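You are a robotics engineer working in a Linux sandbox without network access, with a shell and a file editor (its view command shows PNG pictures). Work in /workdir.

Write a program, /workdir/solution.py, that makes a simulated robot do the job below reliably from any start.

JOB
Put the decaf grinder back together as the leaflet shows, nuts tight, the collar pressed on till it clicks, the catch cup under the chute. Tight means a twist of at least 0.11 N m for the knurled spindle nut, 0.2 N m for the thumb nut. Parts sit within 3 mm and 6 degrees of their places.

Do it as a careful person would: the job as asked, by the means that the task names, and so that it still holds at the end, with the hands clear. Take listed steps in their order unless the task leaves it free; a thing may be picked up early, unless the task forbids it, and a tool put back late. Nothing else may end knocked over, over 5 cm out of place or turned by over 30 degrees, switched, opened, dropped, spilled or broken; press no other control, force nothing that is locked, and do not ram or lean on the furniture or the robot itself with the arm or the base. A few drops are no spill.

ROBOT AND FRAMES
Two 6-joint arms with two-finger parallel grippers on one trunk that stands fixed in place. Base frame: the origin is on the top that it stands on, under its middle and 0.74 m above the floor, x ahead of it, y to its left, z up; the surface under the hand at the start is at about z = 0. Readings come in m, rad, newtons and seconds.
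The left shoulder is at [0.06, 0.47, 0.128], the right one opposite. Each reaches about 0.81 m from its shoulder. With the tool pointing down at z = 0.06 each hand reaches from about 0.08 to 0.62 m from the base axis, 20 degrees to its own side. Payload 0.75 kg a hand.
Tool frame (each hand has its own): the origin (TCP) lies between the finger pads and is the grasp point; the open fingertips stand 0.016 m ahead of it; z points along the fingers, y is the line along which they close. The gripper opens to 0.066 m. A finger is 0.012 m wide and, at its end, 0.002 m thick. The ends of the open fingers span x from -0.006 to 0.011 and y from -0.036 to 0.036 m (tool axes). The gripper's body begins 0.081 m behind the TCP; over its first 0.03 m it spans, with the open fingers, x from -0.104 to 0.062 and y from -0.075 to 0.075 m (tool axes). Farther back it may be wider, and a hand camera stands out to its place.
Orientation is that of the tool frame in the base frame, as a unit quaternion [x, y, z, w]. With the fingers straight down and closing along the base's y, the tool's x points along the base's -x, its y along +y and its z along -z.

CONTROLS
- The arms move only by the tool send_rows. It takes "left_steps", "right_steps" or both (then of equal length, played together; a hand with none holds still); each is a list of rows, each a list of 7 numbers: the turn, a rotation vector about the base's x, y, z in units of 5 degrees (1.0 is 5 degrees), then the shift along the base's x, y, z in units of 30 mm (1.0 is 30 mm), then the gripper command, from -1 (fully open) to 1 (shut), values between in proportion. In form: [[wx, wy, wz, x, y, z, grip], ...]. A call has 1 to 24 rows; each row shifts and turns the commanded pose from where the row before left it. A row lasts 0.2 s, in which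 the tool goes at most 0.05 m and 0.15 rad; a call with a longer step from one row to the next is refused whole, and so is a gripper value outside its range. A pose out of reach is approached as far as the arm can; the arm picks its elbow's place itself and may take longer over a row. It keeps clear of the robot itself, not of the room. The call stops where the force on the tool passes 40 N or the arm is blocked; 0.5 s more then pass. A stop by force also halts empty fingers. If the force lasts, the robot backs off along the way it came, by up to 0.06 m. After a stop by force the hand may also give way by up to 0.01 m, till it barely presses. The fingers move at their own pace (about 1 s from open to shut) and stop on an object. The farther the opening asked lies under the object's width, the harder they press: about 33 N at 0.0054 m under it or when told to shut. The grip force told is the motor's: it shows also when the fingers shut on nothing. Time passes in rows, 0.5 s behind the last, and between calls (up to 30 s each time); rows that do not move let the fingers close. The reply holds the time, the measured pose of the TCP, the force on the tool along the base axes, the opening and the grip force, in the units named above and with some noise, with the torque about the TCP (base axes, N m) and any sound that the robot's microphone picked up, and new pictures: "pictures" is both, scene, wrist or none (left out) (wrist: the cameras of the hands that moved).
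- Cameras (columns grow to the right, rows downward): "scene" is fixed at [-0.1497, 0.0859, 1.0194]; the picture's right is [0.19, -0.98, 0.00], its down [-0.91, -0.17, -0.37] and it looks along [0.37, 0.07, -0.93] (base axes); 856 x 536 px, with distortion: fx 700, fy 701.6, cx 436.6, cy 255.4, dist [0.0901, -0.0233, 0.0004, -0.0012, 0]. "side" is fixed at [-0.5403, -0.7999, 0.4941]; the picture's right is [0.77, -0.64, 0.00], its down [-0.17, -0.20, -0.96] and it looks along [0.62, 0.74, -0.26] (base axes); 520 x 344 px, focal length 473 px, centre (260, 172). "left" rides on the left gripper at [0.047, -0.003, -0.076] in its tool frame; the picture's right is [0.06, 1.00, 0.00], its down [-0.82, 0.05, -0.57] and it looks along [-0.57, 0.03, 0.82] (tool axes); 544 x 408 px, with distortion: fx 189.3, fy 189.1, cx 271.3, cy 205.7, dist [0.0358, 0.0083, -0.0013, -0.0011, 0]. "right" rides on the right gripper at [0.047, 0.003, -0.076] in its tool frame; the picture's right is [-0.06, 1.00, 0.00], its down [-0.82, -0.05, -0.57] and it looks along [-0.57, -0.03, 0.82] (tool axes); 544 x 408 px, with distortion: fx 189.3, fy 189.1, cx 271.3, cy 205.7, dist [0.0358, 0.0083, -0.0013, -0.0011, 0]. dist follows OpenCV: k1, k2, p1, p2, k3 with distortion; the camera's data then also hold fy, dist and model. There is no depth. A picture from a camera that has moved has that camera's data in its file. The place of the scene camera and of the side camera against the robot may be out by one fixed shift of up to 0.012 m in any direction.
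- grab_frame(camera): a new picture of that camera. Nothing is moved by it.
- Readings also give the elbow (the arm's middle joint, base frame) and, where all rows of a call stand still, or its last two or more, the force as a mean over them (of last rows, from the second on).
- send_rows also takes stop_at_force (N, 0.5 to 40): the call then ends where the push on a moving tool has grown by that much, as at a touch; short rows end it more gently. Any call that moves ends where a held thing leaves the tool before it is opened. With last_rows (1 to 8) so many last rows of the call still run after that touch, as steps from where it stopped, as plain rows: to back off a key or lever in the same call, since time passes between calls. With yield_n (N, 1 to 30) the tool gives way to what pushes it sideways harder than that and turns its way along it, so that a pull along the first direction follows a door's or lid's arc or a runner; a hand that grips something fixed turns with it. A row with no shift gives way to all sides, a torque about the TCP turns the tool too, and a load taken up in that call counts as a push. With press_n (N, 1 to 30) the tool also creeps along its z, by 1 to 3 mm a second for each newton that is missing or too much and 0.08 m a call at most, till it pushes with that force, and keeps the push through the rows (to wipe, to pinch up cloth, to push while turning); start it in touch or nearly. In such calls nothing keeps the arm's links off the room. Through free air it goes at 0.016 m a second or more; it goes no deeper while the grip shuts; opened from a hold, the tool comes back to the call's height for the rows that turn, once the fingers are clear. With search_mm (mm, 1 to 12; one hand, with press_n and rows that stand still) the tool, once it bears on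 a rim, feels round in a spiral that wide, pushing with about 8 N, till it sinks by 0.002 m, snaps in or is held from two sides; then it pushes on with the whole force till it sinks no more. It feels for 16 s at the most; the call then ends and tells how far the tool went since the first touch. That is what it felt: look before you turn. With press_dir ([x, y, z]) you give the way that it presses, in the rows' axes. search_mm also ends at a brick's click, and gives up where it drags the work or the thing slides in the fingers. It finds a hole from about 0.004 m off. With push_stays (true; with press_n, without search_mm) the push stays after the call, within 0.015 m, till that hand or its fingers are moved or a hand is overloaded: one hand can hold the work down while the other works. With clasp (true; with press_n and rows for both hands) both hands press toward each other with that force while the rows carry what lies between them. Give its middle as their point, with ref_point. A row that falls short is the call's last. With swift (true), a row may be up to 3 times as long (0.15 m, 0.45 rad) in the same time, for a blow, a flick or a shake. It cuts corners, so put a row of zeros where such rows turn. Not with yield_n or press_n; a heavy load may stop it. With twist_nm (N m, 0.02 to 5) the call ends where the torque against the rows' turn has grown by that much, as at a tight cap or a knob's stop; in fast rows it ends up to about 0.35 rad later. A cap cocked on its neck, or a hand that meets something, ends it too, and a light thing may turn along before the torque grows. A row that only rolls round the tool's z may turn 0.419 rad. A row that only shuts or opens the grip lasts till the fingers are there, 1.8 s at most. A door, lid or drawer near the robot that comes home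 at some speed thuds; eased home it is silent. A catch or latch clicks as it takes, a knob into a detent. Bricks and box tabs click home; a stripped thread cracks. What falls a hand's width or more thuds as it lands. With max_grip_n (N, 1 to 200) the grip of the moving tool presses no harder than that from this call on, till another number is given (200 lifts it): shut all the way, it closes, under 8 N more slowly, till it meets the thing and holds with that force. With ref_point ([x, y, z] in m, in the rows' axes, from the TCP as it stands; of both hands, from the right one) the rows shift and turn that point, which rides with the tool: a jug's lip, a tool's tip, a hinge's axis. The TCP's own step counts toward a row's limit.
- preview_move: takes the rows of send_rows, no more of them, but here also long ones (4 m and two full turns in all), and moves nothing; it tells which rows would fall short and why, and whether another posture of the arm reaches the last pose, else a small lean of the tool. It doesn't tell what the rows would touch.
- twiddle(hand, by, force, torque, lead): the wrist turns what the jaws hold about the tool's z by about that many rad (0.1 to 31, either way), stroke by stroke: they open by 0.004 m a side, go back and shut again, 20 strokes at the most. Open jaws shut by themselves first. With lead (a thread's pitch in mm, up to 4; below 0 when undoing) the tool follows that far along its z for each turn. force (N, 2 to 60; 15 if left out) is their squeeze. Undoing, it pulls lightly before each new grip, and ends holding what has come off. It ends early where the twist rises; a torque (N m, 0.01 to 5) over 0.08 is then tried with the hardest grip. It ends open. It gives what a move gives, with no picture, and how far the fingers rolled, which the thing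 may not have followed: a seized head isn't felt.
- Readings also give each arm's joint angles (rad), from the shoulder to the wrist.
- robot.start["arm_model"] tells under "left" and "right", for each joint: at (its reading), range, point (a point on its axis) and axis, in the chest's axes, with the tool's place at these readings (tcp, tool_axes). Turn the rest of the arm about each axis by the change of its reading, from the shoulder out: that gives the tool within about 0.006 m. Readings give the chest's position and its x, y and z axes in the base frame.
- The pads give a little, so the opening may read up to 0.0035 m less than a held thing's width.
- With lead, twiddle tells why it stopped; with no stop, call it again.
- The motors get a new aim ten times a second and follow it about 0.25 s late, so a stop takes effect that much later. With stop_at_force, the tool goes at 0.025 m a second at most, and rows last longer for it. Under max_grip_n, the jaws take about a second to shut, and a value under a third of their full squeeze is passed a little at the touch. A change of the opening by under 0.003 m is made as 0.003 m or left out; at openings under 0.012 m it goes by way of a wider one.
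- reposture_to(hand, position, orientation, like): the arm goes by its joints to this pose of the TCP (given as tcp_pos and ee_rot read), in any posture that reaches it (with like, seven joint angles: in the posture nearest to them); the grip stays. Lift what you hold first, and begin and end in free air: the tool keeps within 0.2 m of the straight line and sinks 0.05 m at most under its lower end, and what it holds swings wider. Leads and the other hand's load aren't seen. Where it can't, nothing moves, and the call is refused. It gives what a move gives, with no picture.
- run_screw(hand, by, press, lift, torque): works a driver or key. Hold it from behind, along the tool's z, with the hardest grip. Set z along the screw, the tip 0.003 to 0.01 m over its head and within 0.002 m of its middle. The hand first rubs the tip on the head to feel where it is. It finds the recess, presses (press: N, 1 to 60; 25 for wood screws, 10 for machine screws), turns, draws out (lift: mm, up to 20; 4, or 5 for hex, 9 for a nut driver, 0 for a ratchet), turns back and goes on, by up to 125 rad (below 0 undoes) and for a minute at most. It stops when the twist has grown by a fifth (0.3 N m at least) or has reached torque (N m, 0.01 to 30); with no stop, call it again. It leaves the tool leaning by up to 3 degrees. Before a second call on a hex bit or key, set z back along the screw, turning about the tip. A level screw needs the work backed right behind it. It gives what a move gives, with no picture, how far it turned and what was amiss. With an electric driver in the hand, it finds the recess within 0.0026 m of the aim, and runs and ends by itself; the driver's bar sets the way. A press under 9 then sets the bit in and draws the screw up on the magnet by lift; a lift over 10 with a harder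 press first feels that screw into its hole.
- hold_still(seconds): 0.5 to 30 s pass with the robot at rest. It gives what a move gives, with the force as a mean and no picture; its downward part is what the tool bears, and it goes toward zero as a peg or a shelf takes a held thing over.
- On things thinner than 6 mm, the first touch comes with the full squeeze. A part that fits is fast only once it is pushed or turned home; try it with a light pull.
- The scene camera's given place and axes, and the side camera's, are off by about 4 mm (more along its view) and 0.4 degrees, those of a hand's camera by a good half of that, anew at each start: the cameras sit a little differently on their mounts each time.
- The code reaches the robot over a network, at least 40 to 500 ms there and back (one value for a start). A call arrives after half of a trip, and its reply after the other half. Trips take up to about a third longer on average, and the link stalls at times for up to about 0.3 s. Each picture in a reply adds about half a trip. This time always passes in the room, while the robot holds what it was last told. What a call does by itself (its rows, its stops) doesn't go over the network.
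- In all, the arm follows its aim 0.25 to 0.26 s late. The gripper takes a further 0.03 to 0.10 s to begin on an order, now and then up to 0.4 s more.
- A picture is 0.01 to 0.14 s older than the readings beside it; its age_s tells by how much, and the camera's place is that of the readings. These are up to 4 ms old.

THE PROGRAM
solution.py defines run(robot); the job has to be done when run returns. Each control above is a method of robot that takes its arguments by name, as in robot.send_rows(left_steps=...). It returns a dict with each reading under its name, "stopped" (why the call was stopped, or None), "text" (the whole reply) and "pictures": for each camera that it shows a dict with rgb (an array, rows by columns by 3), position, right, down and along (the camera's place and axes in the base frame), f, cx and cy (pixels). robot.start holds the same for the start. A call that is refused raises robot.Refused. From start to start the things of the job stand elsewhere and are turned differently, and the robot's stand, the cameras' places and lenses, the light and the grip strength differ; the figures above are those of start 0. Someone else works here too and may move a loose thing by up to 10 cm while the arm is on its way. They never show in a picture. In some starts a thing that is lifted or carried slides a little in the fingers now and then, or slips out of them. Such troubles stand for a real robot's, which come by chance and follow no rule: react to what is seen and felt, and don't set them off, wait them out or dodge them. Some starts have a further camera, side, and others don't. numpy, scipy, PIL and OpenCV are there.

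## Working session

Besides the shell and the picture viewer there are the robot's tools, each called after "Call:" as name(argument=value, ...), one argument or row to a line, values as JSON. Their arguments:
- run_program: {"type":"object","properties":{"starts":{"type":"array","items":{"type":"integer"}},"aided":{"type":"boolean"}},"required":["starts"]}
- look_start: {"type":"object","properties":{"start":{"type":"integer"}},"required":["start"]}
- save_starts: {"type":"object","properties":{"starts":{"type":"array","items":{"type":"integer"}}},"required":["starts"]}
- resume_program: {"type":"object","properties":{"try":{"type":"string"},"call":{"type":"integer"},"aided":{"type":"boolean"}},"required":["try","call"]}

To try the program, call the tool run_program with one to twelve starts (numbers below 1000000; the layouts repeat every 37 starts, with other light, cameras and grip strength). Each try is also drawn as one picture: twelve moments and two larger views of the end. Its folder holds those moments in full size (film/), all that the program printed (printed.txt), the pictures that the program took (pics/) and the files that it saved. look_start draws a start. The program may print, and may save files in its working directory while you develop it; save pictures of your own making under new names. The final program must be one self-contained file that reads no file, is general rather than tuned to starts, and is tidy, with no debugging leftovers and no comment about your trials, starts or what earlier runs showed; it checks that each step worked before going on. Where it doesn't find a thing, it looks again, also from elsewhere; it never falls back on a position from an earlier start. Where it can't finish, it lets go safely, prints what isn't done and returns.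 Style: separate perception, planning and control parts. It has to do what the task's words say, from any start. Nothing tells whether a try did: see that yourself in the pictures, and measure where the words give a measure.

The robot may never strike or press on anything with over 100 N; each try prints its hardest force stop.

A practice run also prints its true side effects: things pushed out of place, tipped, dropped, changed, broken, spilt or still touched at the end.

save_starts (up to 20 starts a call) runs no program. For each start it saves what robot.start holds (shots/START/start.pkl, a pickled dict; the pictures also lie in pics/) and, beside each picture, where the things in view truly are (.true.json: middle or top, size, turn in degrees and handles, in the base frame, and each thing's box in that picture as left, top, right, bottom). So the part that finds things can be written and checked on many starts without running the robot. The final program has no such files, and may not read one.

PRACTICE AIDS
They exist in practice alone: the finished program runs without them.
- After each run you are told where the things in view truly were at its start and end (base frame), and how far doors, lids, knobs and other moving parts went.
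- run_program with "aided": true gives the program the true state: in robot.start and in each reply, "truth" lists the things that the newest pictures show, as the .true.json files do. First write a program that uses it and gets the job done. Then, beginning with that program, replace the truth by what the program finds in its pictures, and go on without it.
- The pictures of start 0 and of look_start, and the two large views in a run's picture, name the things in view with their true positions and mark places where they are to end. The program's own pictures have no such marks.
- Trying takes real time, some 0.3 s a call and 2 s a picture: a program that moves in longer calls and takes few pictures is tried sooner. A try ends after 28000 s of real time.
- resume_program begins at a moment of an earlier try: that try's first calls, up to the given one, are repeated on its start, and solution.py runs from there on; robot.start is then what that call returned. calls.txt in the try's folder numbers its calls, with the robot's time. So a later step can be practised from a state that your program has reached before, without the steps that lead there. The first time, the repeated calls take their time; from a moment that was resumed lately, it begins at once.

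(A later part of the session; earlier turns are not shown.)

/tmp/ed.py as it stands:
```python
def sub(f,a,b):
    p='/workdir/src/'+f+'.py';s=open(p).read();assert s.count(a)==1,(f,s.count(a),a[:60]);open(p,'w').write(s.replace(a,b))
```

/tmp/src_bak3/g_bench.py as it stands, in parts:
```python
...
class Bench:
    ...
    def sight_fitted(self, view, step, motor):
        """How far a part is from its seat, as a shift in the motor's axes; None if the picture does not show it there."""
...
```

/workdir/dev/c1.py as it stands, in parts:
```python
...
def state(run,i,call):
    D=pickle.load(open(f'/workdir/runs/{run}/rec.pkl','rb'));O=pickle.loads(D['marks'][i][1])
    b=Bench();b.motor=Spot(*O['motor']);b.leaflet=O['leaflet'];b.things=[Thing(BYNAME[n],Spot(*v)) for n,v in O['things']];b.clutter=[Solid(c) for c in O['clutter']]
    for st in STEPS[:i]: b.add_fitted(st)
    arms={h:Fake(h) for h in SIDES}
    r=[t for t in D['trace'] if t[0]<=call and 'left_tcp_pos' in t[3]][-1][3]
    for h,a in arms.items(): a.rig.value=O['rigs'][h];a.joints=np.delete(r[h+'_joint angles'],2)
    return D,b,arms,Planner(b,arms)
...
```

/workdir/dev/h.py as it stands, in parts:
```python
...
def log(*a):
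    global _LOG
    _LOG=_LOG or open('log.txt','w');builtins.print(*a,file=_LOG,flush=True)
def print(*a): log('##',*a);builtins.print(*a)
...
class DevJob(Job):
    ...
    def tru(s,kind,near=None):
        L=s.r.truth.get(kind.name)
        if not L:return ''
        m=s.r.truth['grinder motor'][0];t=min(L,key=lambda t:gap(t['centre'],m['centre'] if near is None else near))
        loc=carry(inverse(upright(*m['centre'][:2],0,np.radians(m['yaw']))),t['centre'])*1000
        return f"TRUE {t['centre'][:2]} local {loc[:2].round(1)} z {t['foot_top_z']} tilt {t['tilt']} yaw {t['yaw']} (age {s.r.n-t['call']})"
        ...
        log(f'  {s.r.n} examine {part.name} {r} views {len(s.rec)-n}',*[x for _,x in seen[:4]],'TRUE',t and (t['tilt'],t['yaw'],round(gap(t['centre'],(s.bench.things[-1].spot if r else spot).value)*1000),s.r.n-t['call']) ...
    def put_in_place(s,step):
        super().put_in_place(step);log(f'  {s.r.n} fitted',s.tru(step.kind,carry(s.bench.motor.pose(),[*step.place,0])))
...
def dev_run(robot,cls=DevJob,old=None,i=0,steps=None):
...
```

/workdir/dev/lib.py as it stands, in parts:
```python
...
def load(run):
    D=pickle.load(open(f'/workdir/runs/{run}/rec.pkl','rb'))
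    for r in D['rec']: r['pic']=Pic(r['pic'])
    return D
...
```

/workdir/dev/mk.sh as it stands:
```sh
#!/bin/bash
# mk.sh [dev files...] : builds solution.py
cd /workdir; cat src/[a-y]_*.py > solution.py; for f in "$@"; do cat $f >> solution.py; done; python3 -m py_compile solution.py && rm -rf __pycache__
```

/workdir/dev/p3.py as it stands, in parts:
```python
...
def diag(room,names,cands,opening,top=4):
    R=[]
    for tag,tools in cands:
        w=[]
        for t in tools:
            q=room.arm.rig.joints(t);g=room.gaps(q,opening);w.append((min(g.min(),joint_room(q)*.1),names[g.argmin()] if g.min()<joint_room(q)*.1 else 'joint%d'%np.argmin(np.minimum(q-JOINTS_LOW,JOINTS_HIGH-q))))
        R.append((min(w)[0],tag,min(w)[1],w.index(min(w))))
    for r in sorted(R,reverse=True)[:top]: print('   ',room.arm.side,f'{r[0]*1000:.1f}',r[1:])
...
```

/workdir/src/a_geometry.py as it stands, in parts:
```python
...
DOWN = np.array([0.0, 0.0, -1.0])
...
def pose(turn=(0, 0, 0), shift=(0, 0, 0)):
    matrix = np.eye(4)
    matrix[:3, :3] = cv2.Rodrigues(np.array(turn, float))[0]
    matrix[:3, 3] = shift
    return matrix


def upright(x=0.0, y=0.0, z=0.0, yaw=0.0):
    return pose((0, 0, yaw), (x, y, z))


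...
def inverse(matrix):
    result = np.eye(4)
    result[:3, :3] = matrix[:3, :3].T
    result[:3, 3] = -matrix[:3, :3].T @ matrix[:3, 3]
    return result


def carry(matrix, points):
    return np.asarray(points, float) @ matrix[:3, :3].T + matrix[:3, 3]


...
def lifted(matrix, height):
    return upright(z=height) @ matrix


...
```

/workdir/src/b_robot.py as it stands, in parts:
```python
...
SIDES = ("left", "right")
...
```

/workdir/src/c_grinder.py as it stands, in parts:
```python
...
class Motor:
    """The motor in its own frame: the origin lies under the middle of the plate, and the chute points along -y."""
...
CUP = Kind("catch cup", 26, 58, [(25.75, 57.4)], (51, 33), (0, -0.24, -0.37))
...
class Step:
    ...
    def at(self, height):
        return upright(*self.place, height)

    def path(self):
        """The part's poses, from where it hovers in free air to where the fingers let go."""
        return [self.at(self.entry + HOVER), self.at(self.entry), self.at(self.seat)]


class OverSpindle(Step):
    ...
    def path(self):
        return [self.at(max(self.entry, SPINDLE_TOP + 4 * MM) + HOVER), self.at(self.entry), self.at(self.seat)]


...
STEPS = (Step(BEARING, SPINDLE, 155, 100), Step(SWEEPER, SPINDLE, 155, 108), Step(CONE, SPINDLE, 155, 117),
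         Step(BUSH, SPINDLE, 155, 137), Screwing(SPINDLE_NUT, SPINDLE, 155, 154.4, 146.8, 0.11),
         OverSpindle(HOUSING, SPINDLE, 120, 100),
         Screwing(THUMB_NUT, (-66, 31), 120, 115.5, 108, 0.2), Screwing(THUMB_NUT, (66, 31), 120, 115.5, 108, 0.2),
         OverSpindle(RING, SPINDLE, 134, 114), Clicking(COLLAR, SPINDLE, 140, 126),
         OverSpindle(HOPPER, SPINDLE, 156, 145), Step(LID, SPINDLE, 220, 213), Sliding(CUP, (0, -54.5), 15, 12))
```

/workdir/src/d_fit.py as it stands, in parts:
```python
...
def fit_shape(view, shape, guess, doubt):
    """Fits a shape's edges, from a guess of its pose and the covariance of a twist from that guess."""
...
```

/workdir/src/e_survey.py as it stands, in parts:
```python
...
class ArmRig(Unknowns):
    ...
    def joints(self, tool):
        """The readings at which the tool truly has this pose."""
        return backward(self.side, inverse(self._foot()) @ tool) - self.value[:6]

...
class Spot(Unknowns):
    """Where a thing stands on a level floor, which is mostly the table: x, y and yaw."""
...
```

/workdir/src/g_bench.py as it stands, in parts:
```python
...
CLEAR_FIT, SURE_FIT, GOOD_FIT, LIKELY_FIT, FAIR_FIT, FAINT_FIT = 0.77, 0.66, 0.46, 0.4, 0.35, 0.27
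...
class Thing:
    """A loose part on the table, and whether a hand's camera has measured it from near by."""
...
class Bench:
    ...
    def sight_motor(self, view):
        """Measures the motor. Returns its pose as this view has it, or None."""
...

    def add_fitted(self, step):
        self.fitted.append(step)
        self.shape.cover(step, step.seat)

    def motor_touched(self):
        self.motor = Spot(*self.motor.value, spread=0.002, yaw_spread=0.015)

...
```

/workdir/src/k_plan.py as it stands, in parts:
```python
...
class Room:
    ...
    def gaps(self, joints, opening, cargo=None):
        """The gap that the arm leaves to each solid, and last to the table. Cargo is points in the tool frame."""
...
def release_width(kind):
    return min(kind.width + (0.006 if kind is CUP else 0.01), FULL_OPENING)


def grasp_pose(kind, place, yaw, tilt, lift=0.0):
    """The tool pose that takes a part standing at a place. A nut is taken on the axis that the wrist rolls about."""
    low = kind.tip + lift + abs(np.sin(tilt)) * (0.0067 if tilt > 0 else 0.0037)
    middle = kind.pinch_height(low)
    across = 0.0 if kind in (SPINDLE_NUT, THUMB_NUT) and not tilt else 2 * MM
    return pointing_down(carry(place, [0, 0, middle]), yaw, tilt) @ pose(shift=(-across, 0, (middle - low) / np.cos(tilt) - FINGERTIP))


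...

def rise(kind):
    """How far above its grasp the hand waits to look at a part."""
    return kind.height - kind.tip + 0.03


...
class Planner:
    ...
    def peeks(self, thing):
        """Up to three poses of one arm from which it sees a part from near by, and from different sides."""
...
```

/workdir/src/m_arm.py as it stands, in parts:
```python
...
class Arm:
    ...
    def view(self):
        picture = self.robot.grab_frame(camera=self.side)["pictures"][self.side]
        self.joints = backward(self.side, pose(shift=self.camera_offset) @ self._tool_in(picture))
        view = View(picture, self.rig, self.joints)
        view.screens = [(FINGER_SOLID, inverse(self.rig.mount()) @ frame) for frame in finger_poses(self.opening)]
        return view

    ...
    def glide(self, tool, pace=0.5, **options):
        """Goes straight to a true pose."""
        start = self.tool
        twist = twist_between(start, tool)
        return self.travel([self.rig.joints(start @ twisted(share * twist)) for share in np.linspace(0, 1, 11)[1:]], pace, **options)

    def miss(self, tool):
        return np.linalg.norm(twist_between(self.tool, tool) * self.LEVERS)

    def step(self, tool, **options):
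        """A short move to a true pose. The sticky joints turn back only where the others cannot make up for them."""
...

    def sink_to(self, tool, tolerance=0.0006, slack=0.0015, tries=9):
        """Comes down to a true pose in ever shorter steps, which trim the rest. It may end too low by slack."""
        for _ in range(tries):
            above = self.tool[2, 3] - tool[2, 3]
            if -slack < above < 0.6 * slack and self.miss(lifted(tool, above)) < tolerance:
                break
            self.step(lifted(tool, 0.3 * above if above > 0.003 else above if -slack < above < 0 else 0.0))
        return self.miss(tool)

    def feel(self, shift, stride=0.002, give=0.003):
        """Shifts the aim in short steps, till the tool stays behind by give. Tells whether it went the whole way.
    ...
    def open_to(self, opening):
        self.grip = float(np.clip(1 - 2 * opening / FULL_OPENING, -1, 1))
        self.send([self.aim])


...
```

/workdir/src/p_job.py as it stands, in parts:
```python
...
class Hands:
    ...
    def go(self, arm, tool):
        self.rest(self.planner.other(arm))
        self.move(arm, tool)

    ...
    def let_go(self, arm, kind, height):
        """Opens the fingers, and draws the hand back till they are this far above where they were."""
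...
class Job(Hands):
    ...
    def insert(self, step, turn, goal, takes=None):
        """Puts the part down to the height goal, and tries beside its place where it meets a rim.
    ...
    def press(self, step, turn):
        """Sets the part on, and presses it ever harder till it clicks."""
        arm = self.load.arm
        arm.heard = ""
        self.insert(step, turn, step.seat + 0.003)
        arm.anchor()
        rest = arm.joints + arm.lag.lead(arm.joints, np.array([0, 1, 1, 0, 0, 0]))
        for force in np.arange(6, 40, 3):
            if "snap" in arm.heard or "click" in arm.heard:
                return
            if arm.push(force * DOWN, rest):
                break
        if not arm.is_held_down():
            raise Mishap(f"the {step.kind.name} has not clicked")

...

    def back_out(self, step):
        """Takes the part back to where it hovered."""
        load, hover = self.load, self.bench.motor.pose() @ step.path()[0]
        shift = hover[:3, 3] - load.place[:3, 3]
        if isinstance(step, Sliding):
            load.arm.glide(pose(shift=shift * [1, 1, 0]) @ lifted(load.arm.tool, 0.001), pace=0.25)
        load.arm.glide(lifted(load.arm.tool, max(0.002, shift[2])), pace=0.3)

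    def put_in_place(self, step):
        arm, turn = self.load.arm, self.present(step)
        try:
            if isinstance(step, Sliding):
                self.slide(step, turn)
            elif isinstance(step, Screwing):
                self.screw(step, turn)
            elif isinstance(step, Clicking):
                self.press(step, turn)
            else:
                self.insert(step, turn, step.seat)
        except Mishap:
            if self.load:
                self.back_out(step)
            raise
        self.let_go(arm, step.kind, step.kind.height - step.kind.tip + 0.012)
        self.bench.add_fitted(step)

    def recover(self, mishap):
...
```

View /tmp/m.png

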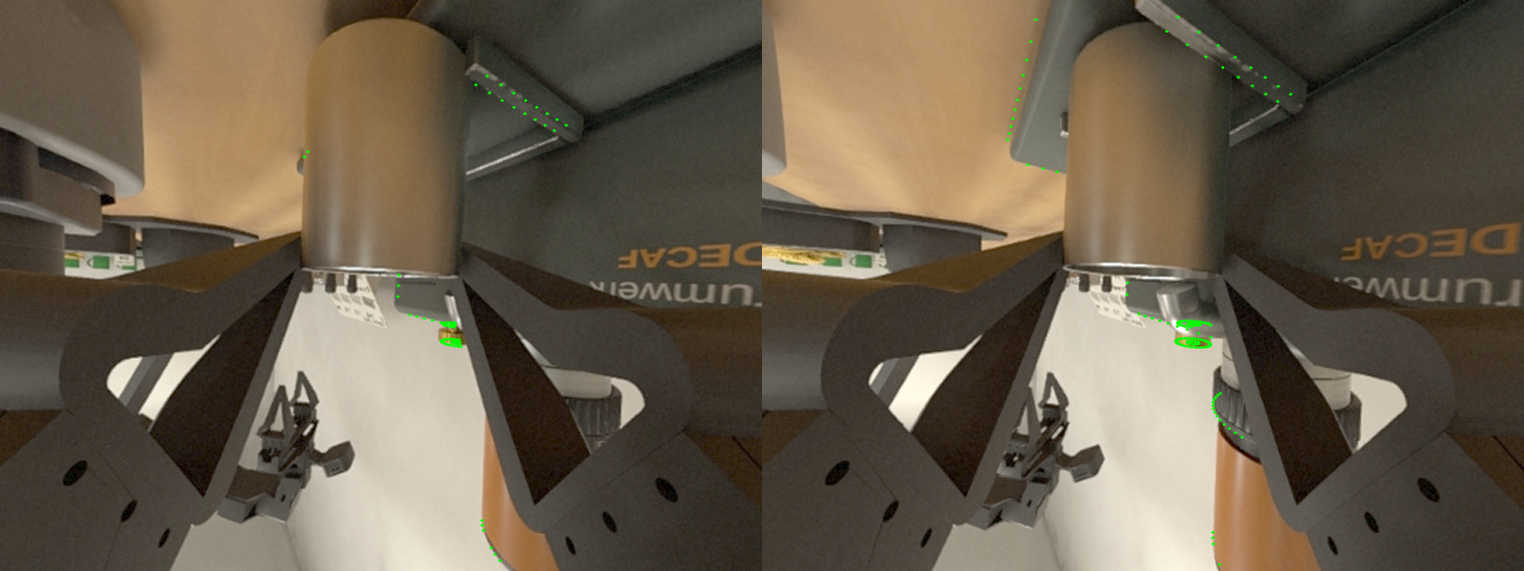

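```bash
cd /workdir; python3 - <<'EOF'
import glob,re,math
rows=[]
for f in sorted(glob.glob('runs/0[34][0-9]_*/log.txt')):
    s=open(f).read()
    if '== catch cup' not in s or f[5:8]<'033' : continue
    s=s[s.index('== catch cup'):];p=re.findall(r'plan (\w+) cost (\S+) yaw \S+ tilt (\S+)',s);m=re.findall(r'fitted TRUE \S+ \S+ local \[ *(\S+) +(\S+) *\].*age (\d+)',s)
    q=re.findall(r'motor q (\S+) share (\S+)',s)
    if m: x,y=float(m[-1][0]),float(m[-1][1]);rows.append((float(p[-1][2]),f[5:-8],p[-1][0],x,y,round(math.hypot(x,y+55),1),q[-1]))
for r in sorted(rows): print(*r)
EOF
```

```text
-0.6 035_start125 left -2.0 -54.0 2.2 ('0.98', '0.12')
-0.6 035_start129 right 0.9 -56.0 1.3 ('0.87', '0.10')
-0.6 043_start131 left -1.2 -54.2 1.4 ('0.99', '0.10')
-0.6 043_start139 right 0.2 -54.1 0.9 ('0.86', '0.11')
-0.6 043_start30 right 0.6 -53.9 1.3 ('0.97', '0.12')
-0.6 043_start31 right 0.6 -53.1 2.0 ('0.93', '0.11')
-0.6 043_start33 right 0.5 -53.8 1.3 ('0.94', '0.10')
-0.5 043_start15 left -1.2 -55.4 1.3 ('0.91', '0.10')
-0.4 035_start137 left 0.8 -54.0 1.3 ('1.00', '0.10')
-0.3 033_start50 left -1.1 -55.1 1.1 ('1.00', '0.11')
-0.3 035_start130 left -0.9 -55.0 0.9 ('1.00', '0.10')
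-0.3 035_start132 left 1.3 -54.3 1.5 ('0.98', '0.10')
-0.3 035_start133 right 0.6 -53.2 1.9 ('1.00', '0.10')
-0.3 035_start135 left -1.0 -53.8 1.6 ('0.88', '0.11')
-0.3 035_start140 left -0.1 -54.0 1.0 ('0.99', '0.10')
-0.3 042_start34 left 0.2 -55.2 0.3 ('0.96', '0.11')
-0.3 043_start134 left 0.0 -56.0 1.0 ('0.93', '0.11')
-0.3 043_start136 left -1.0 -55.0 1.0 ('0.92', '0.12')
-0.3 043_start32 left -0.1 -55.0 0.1 ('1.00', '0.10')
0.5 033_start49 left 1.9 -58.7 4.2 ('0.60', '0.43')
1.0 043_start16 left -2.0 -57.0 2.8 ('0.41', '0.44')
```

```bash
cd /workdir; export OMP_NUM_THREADS=1 OPENBLAS_NUM_THREADS=1; cat > /tmp/e3.py <<'EOF'
import sys; sys.path.insert(0,'/tmp')
from ed import sub
sub('g_bench','''    def add_fitted(self, step):''','''    def sight_fitted(self, view, step):
        """The level shift that would bring a step's part exactly to its place; None if the view does not tell."""
        motor = self.sight_motor(view)
        if motor is None:
            return None
        seen = inverse(view.camera) @ motor
        view.screens += [(block, seen) for block in Motor.blocks]
        doubt = np.diag(np.square([0.002, 0.002, 0.002, 0.003, 0.003, 0.0002]))
        fit = fit_shape(view, step.kind, seen @ step.at(step.seat), doubt)
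        self.last = fit.quality, fit.share
        if fit.quality < GOOD_FIT or fit.share < 0.5:
            return None
        return (motor @ step.at(step.seat) - view.camera @ fit.place)[:3, 3] * [1, 1, 0]

    def add_fitted(self, step):''')
sub('m_arm','''    def sink_to(self''','''    def settle(self, tool, **options):
        """Trims a true pose that is nearly reached."""
        for _ in range(4):
            if self.miss(tool) > 0.0006:
                self.step(tool, **options)

    def sink_to(self''')
sub('p_job','''    def back_out(self, step):''','''    def inspect(self, step):
        """Looks from above at a part on the motor. Returns the shift that it still needs, or None if that does not show."""
        place = carry(self.bench.motor.pose(), [*step.place, 0])
        for arm, tool in self.planner.peeks(Thing(step.kind, Spot(*place[:2], floor=0.07))):
            self.go(arm, tool)
            self.bench.motor_touched()
            if (shift := self.bench.sight_fitted(arm.view(), step)) is not None:
                return shift
        return None

    def trim(self, step, arm, grasp):
        """Takes a part that was slid in again, from the pose in which it was let go, till it is seen to stand right."""
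        for _ in range(3):
            clear, grip = arm.tool, arm.grip
            shift = self.inspect(step)
            if shift is None or np.linalg.norm(shift) < 0.0015:
                return
            arm.grip = grip
            self.go(arm, clear)
            arm.glide(grasp @ upright(z=-0.004), pace=0.3)
            arm.settle(grasp)
            arm.open_to(0.0)
            with suppress(Slipped):
                arm.settle(pose(shift=shift) @ lifted(grasp, 0.0015), learn=False)
                arm.feel(0.005 * DOWN, stride=0.001, give=0.0015)
            grasp = arm.tool
            self.let_go(arm, step.kind, clearing(step.kind))

    def back_out(self, step):''')
sub('p_job','''        self.let_go(arm, step.kind, step.kind.height - step.kind.tip + 0.012)
        self.bench.add_fitted(step)
''','''        grasp = arm.tool
        self.let_go(arm, step.kind, clearing(step.kind))
        self.bench.add_fitted(step)
        if isinstance(step, Sliding):
            with suppress(Mishap):
                self.trim(step, arm, grasp)
''')
sub('k_plan','''def rise(kind):
    """How far above its grasp the hand waits to look at a part."""
    return kind.height - kind.tip + 0.03
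''','''def clearing(kind):
    """How far above its grasp the hand is clear of a part."""
    return kind.height - kind.tip + 0.012


def rise(kind):
    """How far above its grasp the hand waits to look at a part."""
    return kind.height - kind.tip + 0.03
''')
sub('p_job','np.arange(6, 40, 3)','np.arange(6, 36, 3)')
EOF
python3 /tmp/e3.py; python3 - <<'EOF'
s=open('/workdir/dev/h.py').read()
s=s.replace('''    def put_in_place(s,step):''','''    def inspect(s,step):
        n=len(s.rec);r=super().inspect(step);s.r.grab_frame(camera='scene')
        log(f'  {s.r.n} inspect views {len(s.rec)-n}',s.rec[-1]['hand'],np.array(s.bench.last),'says local',None if r is None else step.place*1000-(s.bench.motor.pose()[:3,:3].T@r)[:2]*1000,s.tru(step.kind));return r
    def put_in_place(s,step):''')
open('/workdir/dev/h.py','w').write(s)
EOF
cat dev/e_res.py; grep -h "== catch cup" runs/043_start16/log.txt runs/033_start49/log.txt runs/043_start31/log.txt; for f in runs/03[01]_*/log.txt; do echo $f $(sed -n '/== catch cup/,$p' $f | grep " plan " | tail -1 | awk '{print $3,$9}'); done | awk '$3>0'
```

```text
def run(robot): dev_run(robot,old='033_start72',i=7,steps=8)
== catch cup call 713 real 2391s
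== catch cup call 890 real 1641s
== catch cup call 774 real 2567s
runs/030_start3/log.txt left 0.75
runs/030_start8/log.txt left 0.6
runs/031_start36/log.txt left 0.7
runs/031_start7/log.txt left 0.6
```

```bash
cd /workdir; cat > dev/e_res.py <<'EOF'
def run(robot):
    best=None
    for old in ('043_start16','033_start49','043_start31'):
        D=pickle.load(open(f'/workdir/runs/{old}/rec.pkl','rb'));n=D['marks'][12][0]
        r=[t for t in D['trace'] if t[0]<=n and 'left_tcp_pos' in t[3]][-1][3]
        d=np.linalg.norm(np.subtract(r['left_tcp_pos'],robot.start['left_tcp_pos']))
        if best is None or d<best[0]: best=(d,old)
    dev_run(robot,old=best[1],i=12)
EOF
dev/mk.sh dev/h.py dev/e_res.py; sed -n '712,715p' runs/043_start16/calls.txt | cut -c1-100; sed -n '889,892p' runs/033_start49/calls.txt | cut -c1-100
```

```text
712 1201.0 s send_rows
713 1202.8 s send_rows
714 1233.1 s preview_move
715 1239.5 s send_rows
889 1193.6 s send_rows
890 1195.2 s send_rows
891 1201.2 s preview_move
892 1206.1 s send_rows
```

Call:
resume_program(
  try="043_start16",
  call=713,
  aided=true,
)

```text
start 16: the program ran to its end; ended at 2122 s after 344 calls; force stops 0; side effects: none; picture: runs/044_start16/film.png
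truly, at the start (base frame, m): grinder motor middle [0.202, 0.055, 0.078], turned -88.0 degrees; brass bearing middle [0.314, 0.293, 0.004], turned 11.0 degrees; sweeper middle [0.372, 0.24, 0.005], turned 145.0 degrees; cone burr middle [0.307, 0.232, 0.01], turned -105.0 degrees; red bush middle [0.254, 0.309, 0.005], turned 78.0 degrees; burr housing middle [0.368, 0.098, 0.017], turned 91.0 degrees; ring burr middle [0.475, 0.023, 0.014], turned -16.0 degrees; bean hopper middle [0.636, 0.021, 0.038], turned -139.0 degrees; knobbed lid middle [0.533, -0.117, 0.014], turned -14.0 degrees; catch cup middle [0.325, -0.197, 0.029], turned 2.0 degrees; knurled spindle nut middle [0.262, 0.436, 0.006], turned -151.0 degrees; thumb nut middle [0.434, 0.147, 0.007], turned 109.0 degrees; thumb nut middle [0.201, -0.137, 0.007], turned 18.0 degrees; grind collar middle [0.107, -0.122, 0.015], turned -14.0 degrees; grinder leaflet middle [0.606, 0.305, 0.133], turned -93.0 degrees; tap handle middle [0.275, -0.48, 0.07], turned 90.0 degrees
truly, at the end (base frame, m): grinder motor middle [0.202, 0.055, 0.078], turned -88.0 degrees; brass bearing middle [0.233, 0.056, 0.104], turned -17.0 degrees; sweeper middle [0.233, 0.056, 0.112], turned 106.0 degrees; cone burr middle [0.233, 0.056, 0.127], turned -107.0 degrees; burr housing middle [0.233, 0.056, 0.117], turned 92.0 degrees; ring burr middle [0.234, 0.056, 0.128], turned -45.0 degrees; bean hopper middle [0.234, 0.056, 0.183], turned 57.0 degrees; knobbed lid middle [0.234, 0.057, 0.227], turned 94.0 degrees; catch cup middle [0.316, 0.253, 0.029], turned 101.0 degrees; knurled spindle nut middle [0.233, 0.056, 0.153], turned -174.0 degrees; thumb nut middle [0.231, 0.122, 0.115], turned -128.0 degrees; thumb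 nut middle [0.236, -0.01, 0.115], turned 170.0 degrees; grind collar middle [0.233, 0.056, 0.141], turned 63.0 degrees; tap handle middle [0.275, -0.48, 0.07], turned 90.0 degrees; tap handle middle [0.335, -0.48, 0.07], turned 90.0 degrees; tap handle middle [0.395, -0.48, 0.07], turned 90.0 degrees
Trying again: the left arm finds no free route.
Trying again: the catch cup has slid in the fingers.
Trying again: the catch cup does not go into its place.
Trying again: the catch cup has slid in the fingers.
Trying again: the catch cup has slid in the fingers.
Trying again: the catch cup has slid in the fingers.
Trying again: the catch cup has slid in the fingers.
Trying again: the catch cup has slid in the fingers.
Trying again: the catch cup is not where it was seen.
Stopped: the catch cup could not be fitted
fitted 12
calls 343 real 1378s
```

Call:
resume_program(
  try="033_start49",
  call=890,
  aided=true,
)

```text
start 49: the program ran to its end; ended at 1290 s after 64 calls; force stops 0; side effects: none; picture: runs/045_start49/film.png
truly, at the start (base frame, m): grinder motor middle [0.333, 0.283, 0.078], turned 97.0 degrees; brass bearing middle [0.328, 0.459, 0.004], turned -133.0 degrees; sweeper middle [0.193, 0.408, 0.005], turned 164.0 degrees; cone burr middle [0.324, 0.541, 0.01], turned 134.0 degrees; red bush middle [0.197, 0.193, 0.005], turned -176.0 degrees; burr housing middle [0.195, 0.602, 0.017], turned 19.0 degrees; ring burr middle [0.131, 0.02, 0.014], turned 163.0 degrees; bean hopper middle [0.407, -0.013, 0.038], turned -153.0 degrees; knobbed lid middle [0.124, 0.146, 0.014], turned -142.0 degrees; catch cup middle [0.323, -0.126, 0.029], turned 44.0 degrees; knurled spindle nut middle [0.152, 0.34, 0.006], turned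 -71.0 degrees; thumb nut middle [0.311, -0.006, 0.007], turned -109.0 degrees; thumb nut middle [0.52, 0.074, 0.007], turned 166.0 degrees; grind collar middle [0.305, 0.093, 0.015], turned -56.0 degrees; tap handle middle [0.285, -0.33, 0.07], turned 90.0 degrees; tap handle middle [0.345, -0.33, 0.07], turned 90.0 degrees
truly, at the end (base frame, m): grinder motor middle [0.332, 0.283, 0.078], turned 97.0 degrees; brass bearing middle [0.302, 0.279, 0.104], turned 129.0 degrees; sweeper middle [0.302, 0.279, 0.112], turned 138.0 degrees; cone burr middle [0.302, 0.279, 0.127], turned 72.0 degrees; red bush middle [0.302, 0.279, 0.141], turned 145.0 degrees; burr housing middle [0.302, 0.279, 0.117], turned -83.0 degrees; ring burr middle [0.303, 0.278, 0.128], turned 116.0 degrees; bean hopper middle [0.302, 0.279, 0.183], turned -31.0 degrees; knobbed lid middle [0.303, 0.28, 0.227], turned -110.0 degrees; catch cup middle [0.388, 0.289, 0.041], turned -67.0 degrees; knurled spindle nut middle [0.302, 0.279, 0.153], turned 51.0 degrees; thumb nut middle [0.31, 0.214, 0.115], turned 4.0 degrees; thumb nut middle [0.293, 0.344, 0.115], turned -89.0 degrees; grind collar middle [0.302, 0.279, 0.141], turned -34.0 degrees; tap handle middle [0.225, -0.33, 0.07], turned 90.0 degrees; tap handle middle [0.285, -0.33, 0.07], turned 90.0 degrees
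fitted 13
calls 63 real 98s
```

```bash
cd /workdir; grep "plan\|inspect\|fitted" runs/045_start49/log.txt | cut -c1-220; echo; cut -c1-170 runs/044_start16/log.txt | grep -v "motor q" | head -64
```

```text
  4 plan left cost 4.3 yaw -1.05 tilt 0.5 lift 0.0 skew -1.047 None  at [ 321.39 -124.69   -0.  ] [[0.323, -0.126, 0.029]]
  43 inspect views 1 left [0.89 0.8 ] says local [  0.97 -58.88] TRUE [0.392, 0.291] local [  0.6 -60.5] z [0.012, 0.07] tilt 0 yaw -68.0 (age 0)
  62 inspect views 1 left [0.86 0.77] says local [ -0.09 -54.48] TRUE [0.388, 0.289] local [ -0.9 -56.3] z [0.012, 0.07] tilt 0 yaw -67.0 (age 0)
  62 fitted TRUE [0.388, 0.289] local [ -0.9 -56.3] z [0.012, 0.07] tilt 0 yaw -67.0 (age 0)
## fitted 13

== catch cup call 0 real 0s
  4 plan left cost 26.2 yaw -0.52 tilt 1.0 lift 0.012 skew -0.524 None  at [ 324.38 -199.93    0.  ] [[0.325, -0.197, 0.029]]
## Trying again: the left arm finds no free route.
  21 load q 0.65 0.86 px 15.7 [-19. -29.   2.  -2.   1.   8.] 0.0502 SLID TRUE [0.285, 0.251] local [-193.    89.8] z [0.025, 0.083] tilt 0 yaw -147.0 (age 0)
  34 plan left cost 21.0 yaw -2.88 tilt 1.0 lift 0.012 skew -0.259 None  at [  270.42   248.3  -2621.29] [[0.282, 0.248, 0.029]]
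  46 load q 0.55 0.74 px 3.2 [10. 34. -1.  1. -1.  1.] 0.0505  TRUE [0.117, 0.059] local [ -7.  -84.8] z [0.115, 0.174] tilt 0 yaw -45.0 (age 0)
  48 load q 0.67 0.73 px 2.1 [ 2. 19.  2. -1.  0.  1.] 0.0505  TRUE [0.116, 0.06] local [ -8.  -85.8] z [0.032, 0.092] tilt 2 yaw -45.0 (age 0)
  58 load q 0.74 0.69 px 3.0 [15. 49. -1. -0.  0.  1.] 0.0505  TRUE [0.118, 0.055] local [ -2.9 -83.9] z [0.016, 0.075] tilt 1 yaw -46.0 (age 0)
  61 load q 0.22 0.80 px 7.3 [ 32. 179.   9. -16.   3.  -0.] 0.0505 SLID TRUE [0.144, 0.058] local [ -5.  -57.9] z [0.011, 0.077] tilt 8 yaw -44.0 (age 0)
## Trying again: the catch cup has slid in the fingers.
  68 load q 0.63 0.63 px 4.1 [-9. 14.  8. -1. -0.  2.] 0.0502  TRUE [0.277, 0.25] local [-192.3   81.8] z [0.019, 0.087] tilt 10 yaw -161.0 (age 0)
  81 plan left cost 21.1 yaw -2.88 tilt 1.0 lift 0.012 skew -0.009 None  at [  277.06   248.72 -2870.3 ] [[0.288, 0.249, 0.029]]
  92 load q 0.71 0.71 px 2.4 [-6.  9.  4. -1. -0.  1.] 0.0499  TRUE [0.115, 0.057] local [ -5.  -86.9] z [0.115, 0.174] tilt 1 yaw -57.0 (age 0)
  94 load q 0.80 0.82 px 2.1 [ 1.  8. -0. -1. -0.  1.] 0.0499  TRUE [0.119, 0.056] local [ -3.9 -82.9] z [0.033, 0.091] tilt 0 yaw -56.0 (age 0)
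  104 load q 0.16 0.63 px 9.6 [ 13. -34.  -8.  -1.   1.   5.] 0.0499  TRUE [0.118, 0.056] local [ -3.9 -83.9] z [0.016, 0.079] tilt 5 yaw -57.0 (age 0)
  107 load q 0.09 0.22 px 26.5 [ -70. -133.   43.   -1.   -3.   14.] 0.0499  TRUE [0.132, 0.056] local [ -3.4 -69.9] z [0.01, 0.084] tilt 17 yaw -59.0 (age 0)
  109 load q 0.08 0.39 px 21.3 [-24. 217.  15. -12.  -1.   8.] 0.0499  TRUE [0.136, 0.059] local [ -6.3 -65.8] z [0.012, 0.083] tilt 16 yaw -58.0 (age 0)
  111 load q 0.09 0.44 px 21.1 [-19. 247.  12. -16.  -1.   7.] 0.0499  TRUE [0.137, 0.059] local [ -6.3 -64.8] z [0.012, 0.083] tilt 16 yaw -58.0 (age 0)
  113 load q 0.11 0.42 px 21.1 [-18. 253.  11. -17.  -1.   7.] 0.0499  TRUE [0.138, 0.06] local [ -7.2 -63.8] z [0.012, 0.083] tilt 16 yaw -58.0 (age 0)
  115 load q 0.06 0.41 px 21.2 [-16. 253.  10. -17.  -1.   7.] 0.0499  TRUE [0.138, 0.06] local [ -7.2 -63.8] z [0.012, 0.083] tilt 16 yaw -58.0 (age 0)
## Trying again: the catch cup does not go into its place.
  124 load q 0.02 0.36 px 22.7 [ 25. 261. -16. -15.   1.   8.] 0.0499  TRUE [0.289, 0.249] local [-190.8   93.7] z [0.019, 0.089] tilt 16 yaw -179.0 (age 0)
  136 plan left cost 21.8 yaw -2.88 tilt 1.0 lift 0.012 skew 0.256 None  at [  294.98   250.61 -3135.8 ] [[0.306, 0.251, 0.029]]
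  147 load q 0.79 0.87 px 4.3 [-7. 27. -0. -2. -0.  2.] 0.0499  TRUE [0.115, 0.055] local [ -3.  -86.9] z [0.116, 0.175] tilt 1 yaw -88.0 (age 0)
  149 load q 0.66 0.76 px 2.7 [-15.  31.   4.  -2.  -1.   1.] 0.0499  TRUE [0.12, 0.054] local [ -1.9 -82. ] z [0.034, 0.094] tilt 2 yaw -88.0 (age 0)
  156 load q 0.73 0.74 px 2.8 [-15.  34.   4.  -2.  -1.   1.] 0.0499  TRUE [0.119, 0.055] local [ -2.9 -82.9] z [0.012, 0.072] tilt 2 yaw -88.0 (age 0)
  159 load q 0.90 0.87 px 2.2 [ -1. -17.   4.  -2.  -1.   1.] 0.0499  TRUE [0.141, 0.055] local [ -2.1 -61. ] z [0.014, 0.073] tilt 1 yaw -87.0 (age 0)
  161 load q 0.81 0.82 px 2.1 [  1. -26.   3.  -2.  -1.   1.] 0.0499  TRUE [0.143, 0.056] local [ -3.1 -58.9] z [0.014, 0.075] tilt 3 yaw -88.0 (age 0)
  163 load q 0.77 0.85 px 5.5 [-36. 111.   4.  -7.  -2.   1.] 0.0499 SLID TRUE [0.143, 0.056] local [ -3.1 -58.9] z [0.014, 0.075] tilt 3 yaw -88.0 (age 0)
## Trying again: the catch cup has slid in the fingers.
  170 load q 0.63 0.53 px 3.5 [-34.  24.  17.   1.  -1.   1.] 0.0499  TRUE [0.28, 0.249] local [-191.2   84.7] z [0.019, 0.085] tilt 7 yaw 151.0 (age 0)
  182 plan left cost 21.7 yaw -2.88 tilt 1.0 lift 0.012 skew 0.523 None  at [ 273.54  249.45 2880.17] [[0.285, 0.25, 0.029]]
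  193 load q 0.72 0.69 px 3.6 [  2.  27. -10.  -3.  -1.   2.] 0.0502  TRUE [0.114, 0.057] local [ -5.1 -87.9] z [0.114, 0.173] tilt 0 yaw -103.0 (age 0)
  195 load q 0.65 0.82 px 3.3 [-24.  45.  -1.   0.  -0.   1.] 0.0502  TRUE [0.12, 0.056] local [ -3.9 -81.9] z [0.034, 0.093] tilt 0 yaw -104.0 (age 0)
  205 load q 0.15 0.66 px 9.1 [  2. -12.   3.  -1.  -1.   5.] 0.0502  TRUE [0.115, 0.058] local [ -6.  -86.8] z [0.018, 0.078] tilt 3 yaw -104.0 (age 0)
  208 load q 0.09 0.41 px 21.6 [ 52. -66.  -8.  -2.  -0.  11.] 0.0502  TRUE [0.134, 0.058] local [ -5.4 -67.9] z [0.008, 0.085] tilt 17 yaw -107.0 (age 0)
  210 load q 0.06 0.46 px 22.0 [ 44. -74.  -1.  -1.  -1.  11.] 0.0499 SLID TRUE [0.136, 0.061] local [ -8.3 -65.8] z [0.01, 0.085] tilt 15 yaw -107.0 (age 0)
## Trying again: the catch cup has slid in the fingers.
  217 load q 0.01 0.48 px 25.5 [ -37. -153.   69.    6.   -2.   13.] 0.0499 SLID TRUE [0.286, 0.25] local [-191.9   90.8] z [0.001, 0.079] tilt 19 yaw 132.0 (age 0)
  232 plan left cost 24.8 yaw -2.88 tilt 1.1 lift 0.012 skew 0.779 None  at [ 300.78  242.92 2624.09] [[0.311, 0.244, 0.029]]
  243 load q 0.32 0.62 px 9.8 [ 85. -82.  -1.   2.   2.   5.] 0.0502 SLID TRUE [0.113, 0.056] local [ -4.1 -88.9] z [0.115, 0.174] tilt 0 yaw -128.0 (age 0)
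## Trying again: the catch cup has slid in the fingers.
  250 load q 0.31 0.83 px 17.0 [ 114. -107.   -3.    2.    2.    9.] 0.0502 SLID TRUE [0.286, 0.251] local [-192.9   90.8] z [0.016, 0.082] tilt 7 yaw 110.0 (age 0)
  260 plan left cost 24.4 yaw -2.88 tilt 1.1 lift 0.012 skew 1.044 None  at [ 278.28  249.68 2359.13] [[0.29, 0.251, 0.029]]
  273 load q 0.36 0.65 px 9.9 [108. -51.  -5.   1.   3.   5.] 0.0499 SLID TRUE [0.114, 0.056] local [ -4.1 -87.9] z [0.117, 0.175] tilt 0 yaw -142.0 (age 0)
## Trying again: the catch cup has slid in the fingers.
  280 load q 0.35 0.84 px 16.5 [142. -65.  -8.   1.   3.   8.] 0.0499 SLID TRUE [0.286, 0.25] local [-191.9   90.8] z [0.016, 0.08] tilt 7 yaw 99.0 (age 0)
  291 plan left cost 21.6 yaw -2.88 tilt 1.0 lift 0.012 skew 1.306 None  at [ 278.14  247.98 2096.94] [[0.289, 0.249, 0.029]]
  303 load q 0.64 0.64 px 3.8 [-27.  17.  -6.  -1.  -1.   1.] 0.0502  TRUE [0.115, 0.055] local [ -3.  -86.9] z [0.117, 0.175] tilt 0 yaw -154.0 (age 0)
  305 load q 0.74 0.72 px 2.6 [-33.   5.   2.  -0.  -2.   1.] 0.0502  TRUE [0.118, 0.057] local [ -4.9 -83.9] z [0.034, 0.093] tilt 0 yaw -156.0 (age 0)
  315 load q 0.27 0.69 px 8.5 [ 9. 13. -9. -1. -2.  4.] 0.0502  TRUE [0.117, 0.057] local [ -5.  -84.9] z [0.015, 0.079] tilt 5 yaw -157.0 (age 0)
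  318 load q 0.07 0.45 px 22.5 [-291.   77.    0.   -5.  -20.    7.] 0.0499  TRUE [0.135, 0.059] local [ -6.3 -66.8] z [0.01, 0.084] tilt 18 yaw -159.0 (age 0)
  320 load q 0.10 0.45 px 23.2 [-295.   74.    2.   -5.  -19.    7.] 0.0499  TRUE [0.139, 0.06] local [ -7.2 -62.8] z [0.01, 0.084] tilt 18 yaw -158.0 (age 0)
  322 load q 0.07 0.49 px 23.1 [-289.   73.    2.   -5.  -18.    7.] 0.0499 SLID TRUE [0.138, 0.06] local [ -7.2 -63.8] z [0.011, 0.083] tilt 17 yaw -159.0 (age 0)
## Trying again: the catch cup has slid in the fingers.
  329 load q 0.02 0.44 px 30.7 [-399.  107.   -1.   -7.  -26.    9.] 0.0499  TRUE [0.275, 0.245] local [-187.3   79.6] z [0.015, 0.079] tilt 6 yaw 94.0 (age 0)
  341 sight q 0.21 [ 273.58  249.48 2089.71] [[0.316, 0.253, 0.029]]
## Trying again: the catch cup is not where it was seen.
## Stopped: the catch cup could not be fitted
## fitted 12
## calls 343 real 1378s
```

```bash
cd /workdir; ls runs/044_start16/film runs/045_start49/film | tr '\n' ' '; grep -n "" runs/044_start16/calls.txt | sed -n '58p;104p;111p;159p;205p;318p' | cut -c1-60; python3 - <<'EOF'
import cv2,glob,numpy as np
fs=sorted(glob.glob('runs/044_start16/film/*.png'));ims=[cv2.imread(f) for f in fs];print(ims[0].shape)
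h,w=ims[0].shape[:2]
cv2.imwrite('/tmp/m.png',np.vstack([np.hstack([i[int(.35*h):int(.9*h),int(.3*w):int(.7*w)] for i in ims[k:k+4]]) for k in (0,4,8)]))
EOF
```

```text
runs/044_start16/film: 00_0s.png 01_60s.png 02_130s.png 03_202s.png 04_318s.png 05_491s.png 06_787s.png 07_974s.png 08_1198s.png 09_1412s.png 10_1757s.png 11_2122s.png  runs/045_start49/film: 00_0s.png 01_57s.png 02_99s.png 03_163s.png 04_227s.png 05_349s.png 06_480s.png 07_702s.png 08_821s.png 09_1013s.png 10_1184s.png 11_1290s.png 58:58 130.9 s send_rows
104:104 194.8 s send_rows
111:111 202.9 s send_rows
159:159 267.8 s grab_frame
205:205 329.2 s grab_frame
318:318 506.7 s grab_frame
(400, 640, 3)
```

View /tmp/m.png

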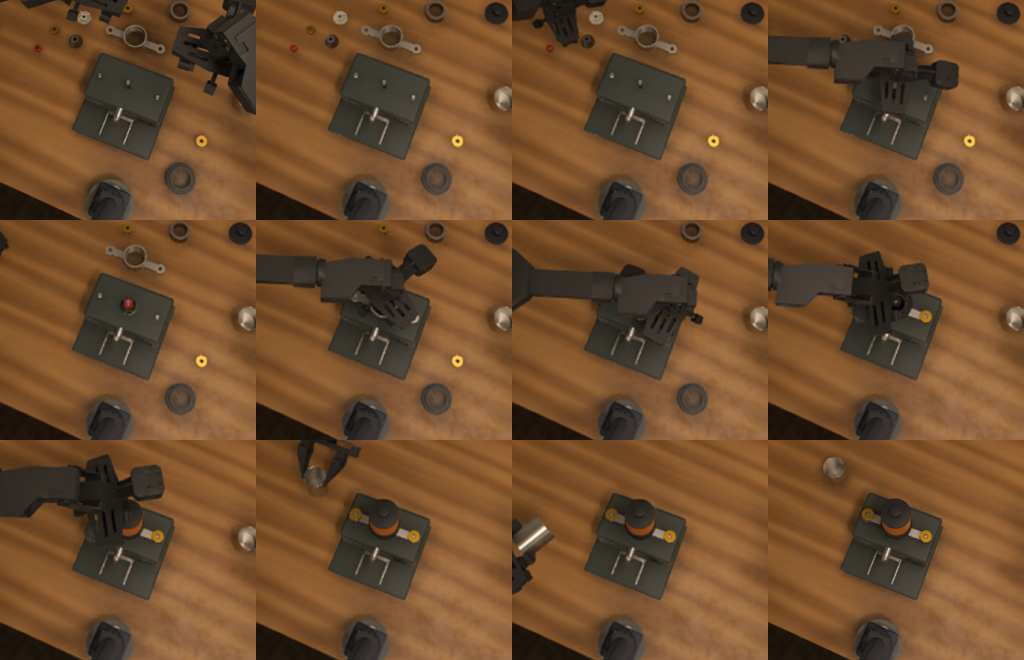

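```bash
cd /workdir; export OMP_NUM_THREADS=1 OPENBLAS_NUM_THREADS=1; cat > dev/f6.py <<'EOF'
import sys;sys.path.insert(0,'/workdir/dev')
from c1 import *
D,b,arms,P=state(sys.argv[1],12,int(sys.argv[2]));b.things=[];step=STEPS[12];path=[b.motor.pose()@p for p in step.path()]
names=['plate','body','chute','post','post','post','rails']+[s.kind.name for s in b.fitted for _ in s.kind.solids]+['leaflet']+['clutter']*len(b.clutter)+['keep']*4+['TRUNK']+['other']*40
for side in SIDES:
    room=P.room(arms[side])
    for tilt in (-.6,-.3,0,.3,.5,.7,.85,1.0):
        held=inverse(grasp_pose(CUP,np.eye(4),0,tilt,.012));best=None
        for turn in np.arange(0,2*np.pi,.08):
            J=[arms[side].rig.joints(p@upright(yaw=turn)@inverse(held)) for p in path]
            if min(map(joint_room,J))<0: continue
            G=np.array([room.gaps(j,release_width(CUP)) for j in J]);k=np.unravel_index(G.argmin(),G.shape)
            if best is None or G.min()>best[0]: best=(G.min(),k[0],[f'{names[i]} {1000*G.min(0)[i]:.0f}' for i in G.min(0).argsort()[:3]],J[-1])
        print(side,tilt,best and best[1:])
EOF
python3 dev/f6.py 043_start16 713
```

```text
left -0.6 (np.int64(3), ['body -5', 'chute -4', 'TRUNK -0'], array([ 1.42,  0.02,  2.21, -0.3 ,  0.28, -2.62]))
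left -0.3 (np.int64(0), ['TRUNK -10', 'bean hopper -6', 'body -6'], array([ 1.42,  0.13,  1.95, -0.09,  0.73, -2.67]))
left 0 (np.int64(3), ['knobbed lid -8', 'bean hopper -8', 'grind collar -7'], array([1.36, 0.29, 1.68, 0.06, 1.11, 2.1 ]))
left 0.3 (np.int64(0), ['TRUNK -11', 'bean hopper -8', 'body -4'], array([ 1.42,  0.14,  1.93, -0.1 ,  0.74,  0.49]))
left 0.5 (np.int64(0), ['TRUNK -7', 'body -5', 'chute -5'], array([ 1.42,  0.05,  2.11, -0.16,  0.44,  0.41]))
left 0.7 (np.int64(0), ['TRUNK -3', 'body -2', 'chute -1'], array([ 1.48,  0.01,  2.26, -0.81,  0.25,  1.14]))
left 0.85 (np.int64(0), ['TRUNK -3', 'body -1', 'chute 2'], array([ 1.55,  0.03,  2.34, -1.54,  0.33,  1.97]))
left 1.0 (np.int64(3), ['body 1', 'chute 1', 'TRUNK 6'], array([ 1.58,  0.06,  2.42, -2.01,  0.47,  2.47]))
right -0.6 (np.int64(3), ['bean hopper -19', 'TRUNK -16', 'body -14'], array([1.33, 0.34, 1.75, 0.43, 0.5 , 2.55]))
right -0.3 (np.int64(3), ['bean hopper -25', 'knobbed lid -17', 'grind collar -16'], array([1.37, 0.46, 1.45, 0.13, 0.93, 2.84]))
right 0 (np.int64(3), ['knobbed lid -8', 'bean hopper -8', 'grind collar -7'], array([1.4 , 0.68, 1.04, 0.02, 1.41, 0.77]))
right 0.3 (np.int64(3), ['bean hopper -25', 'TRUNK -17', 'knobbed lid -15'], array([ 1.37,  0.47,  1.43,  0.12,  0.94, -0.27]))
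right 0.5 (np.int64(0), ['TRUNK -21', 'bean hopper -21', 'grind collar -14'], array([ 1.37,  0.36,  1.66,  0.19,  0.62, -0.26]))
right 0.7 (np.int64(0), ['TRUNK -16', 'body -13', 'grind collar -12'], array([ 1.32,  0.31,  1.83,  0.62,  0.38, -0.76]))
right 0.85 (np.int64(3), ['body -19', 'TRUNK -13', 'thumb nut -12'], array([ 1.27,  0.31,  1.92,  1.29,  0.36, -1.51]))
right 1.0 (np.int64(3), ['body -19', 'TRUNK -15', 'thumb nut -10'], array([ 1.28,  0.31,  2.03,  2.08,  0.35, -2.23]))
```

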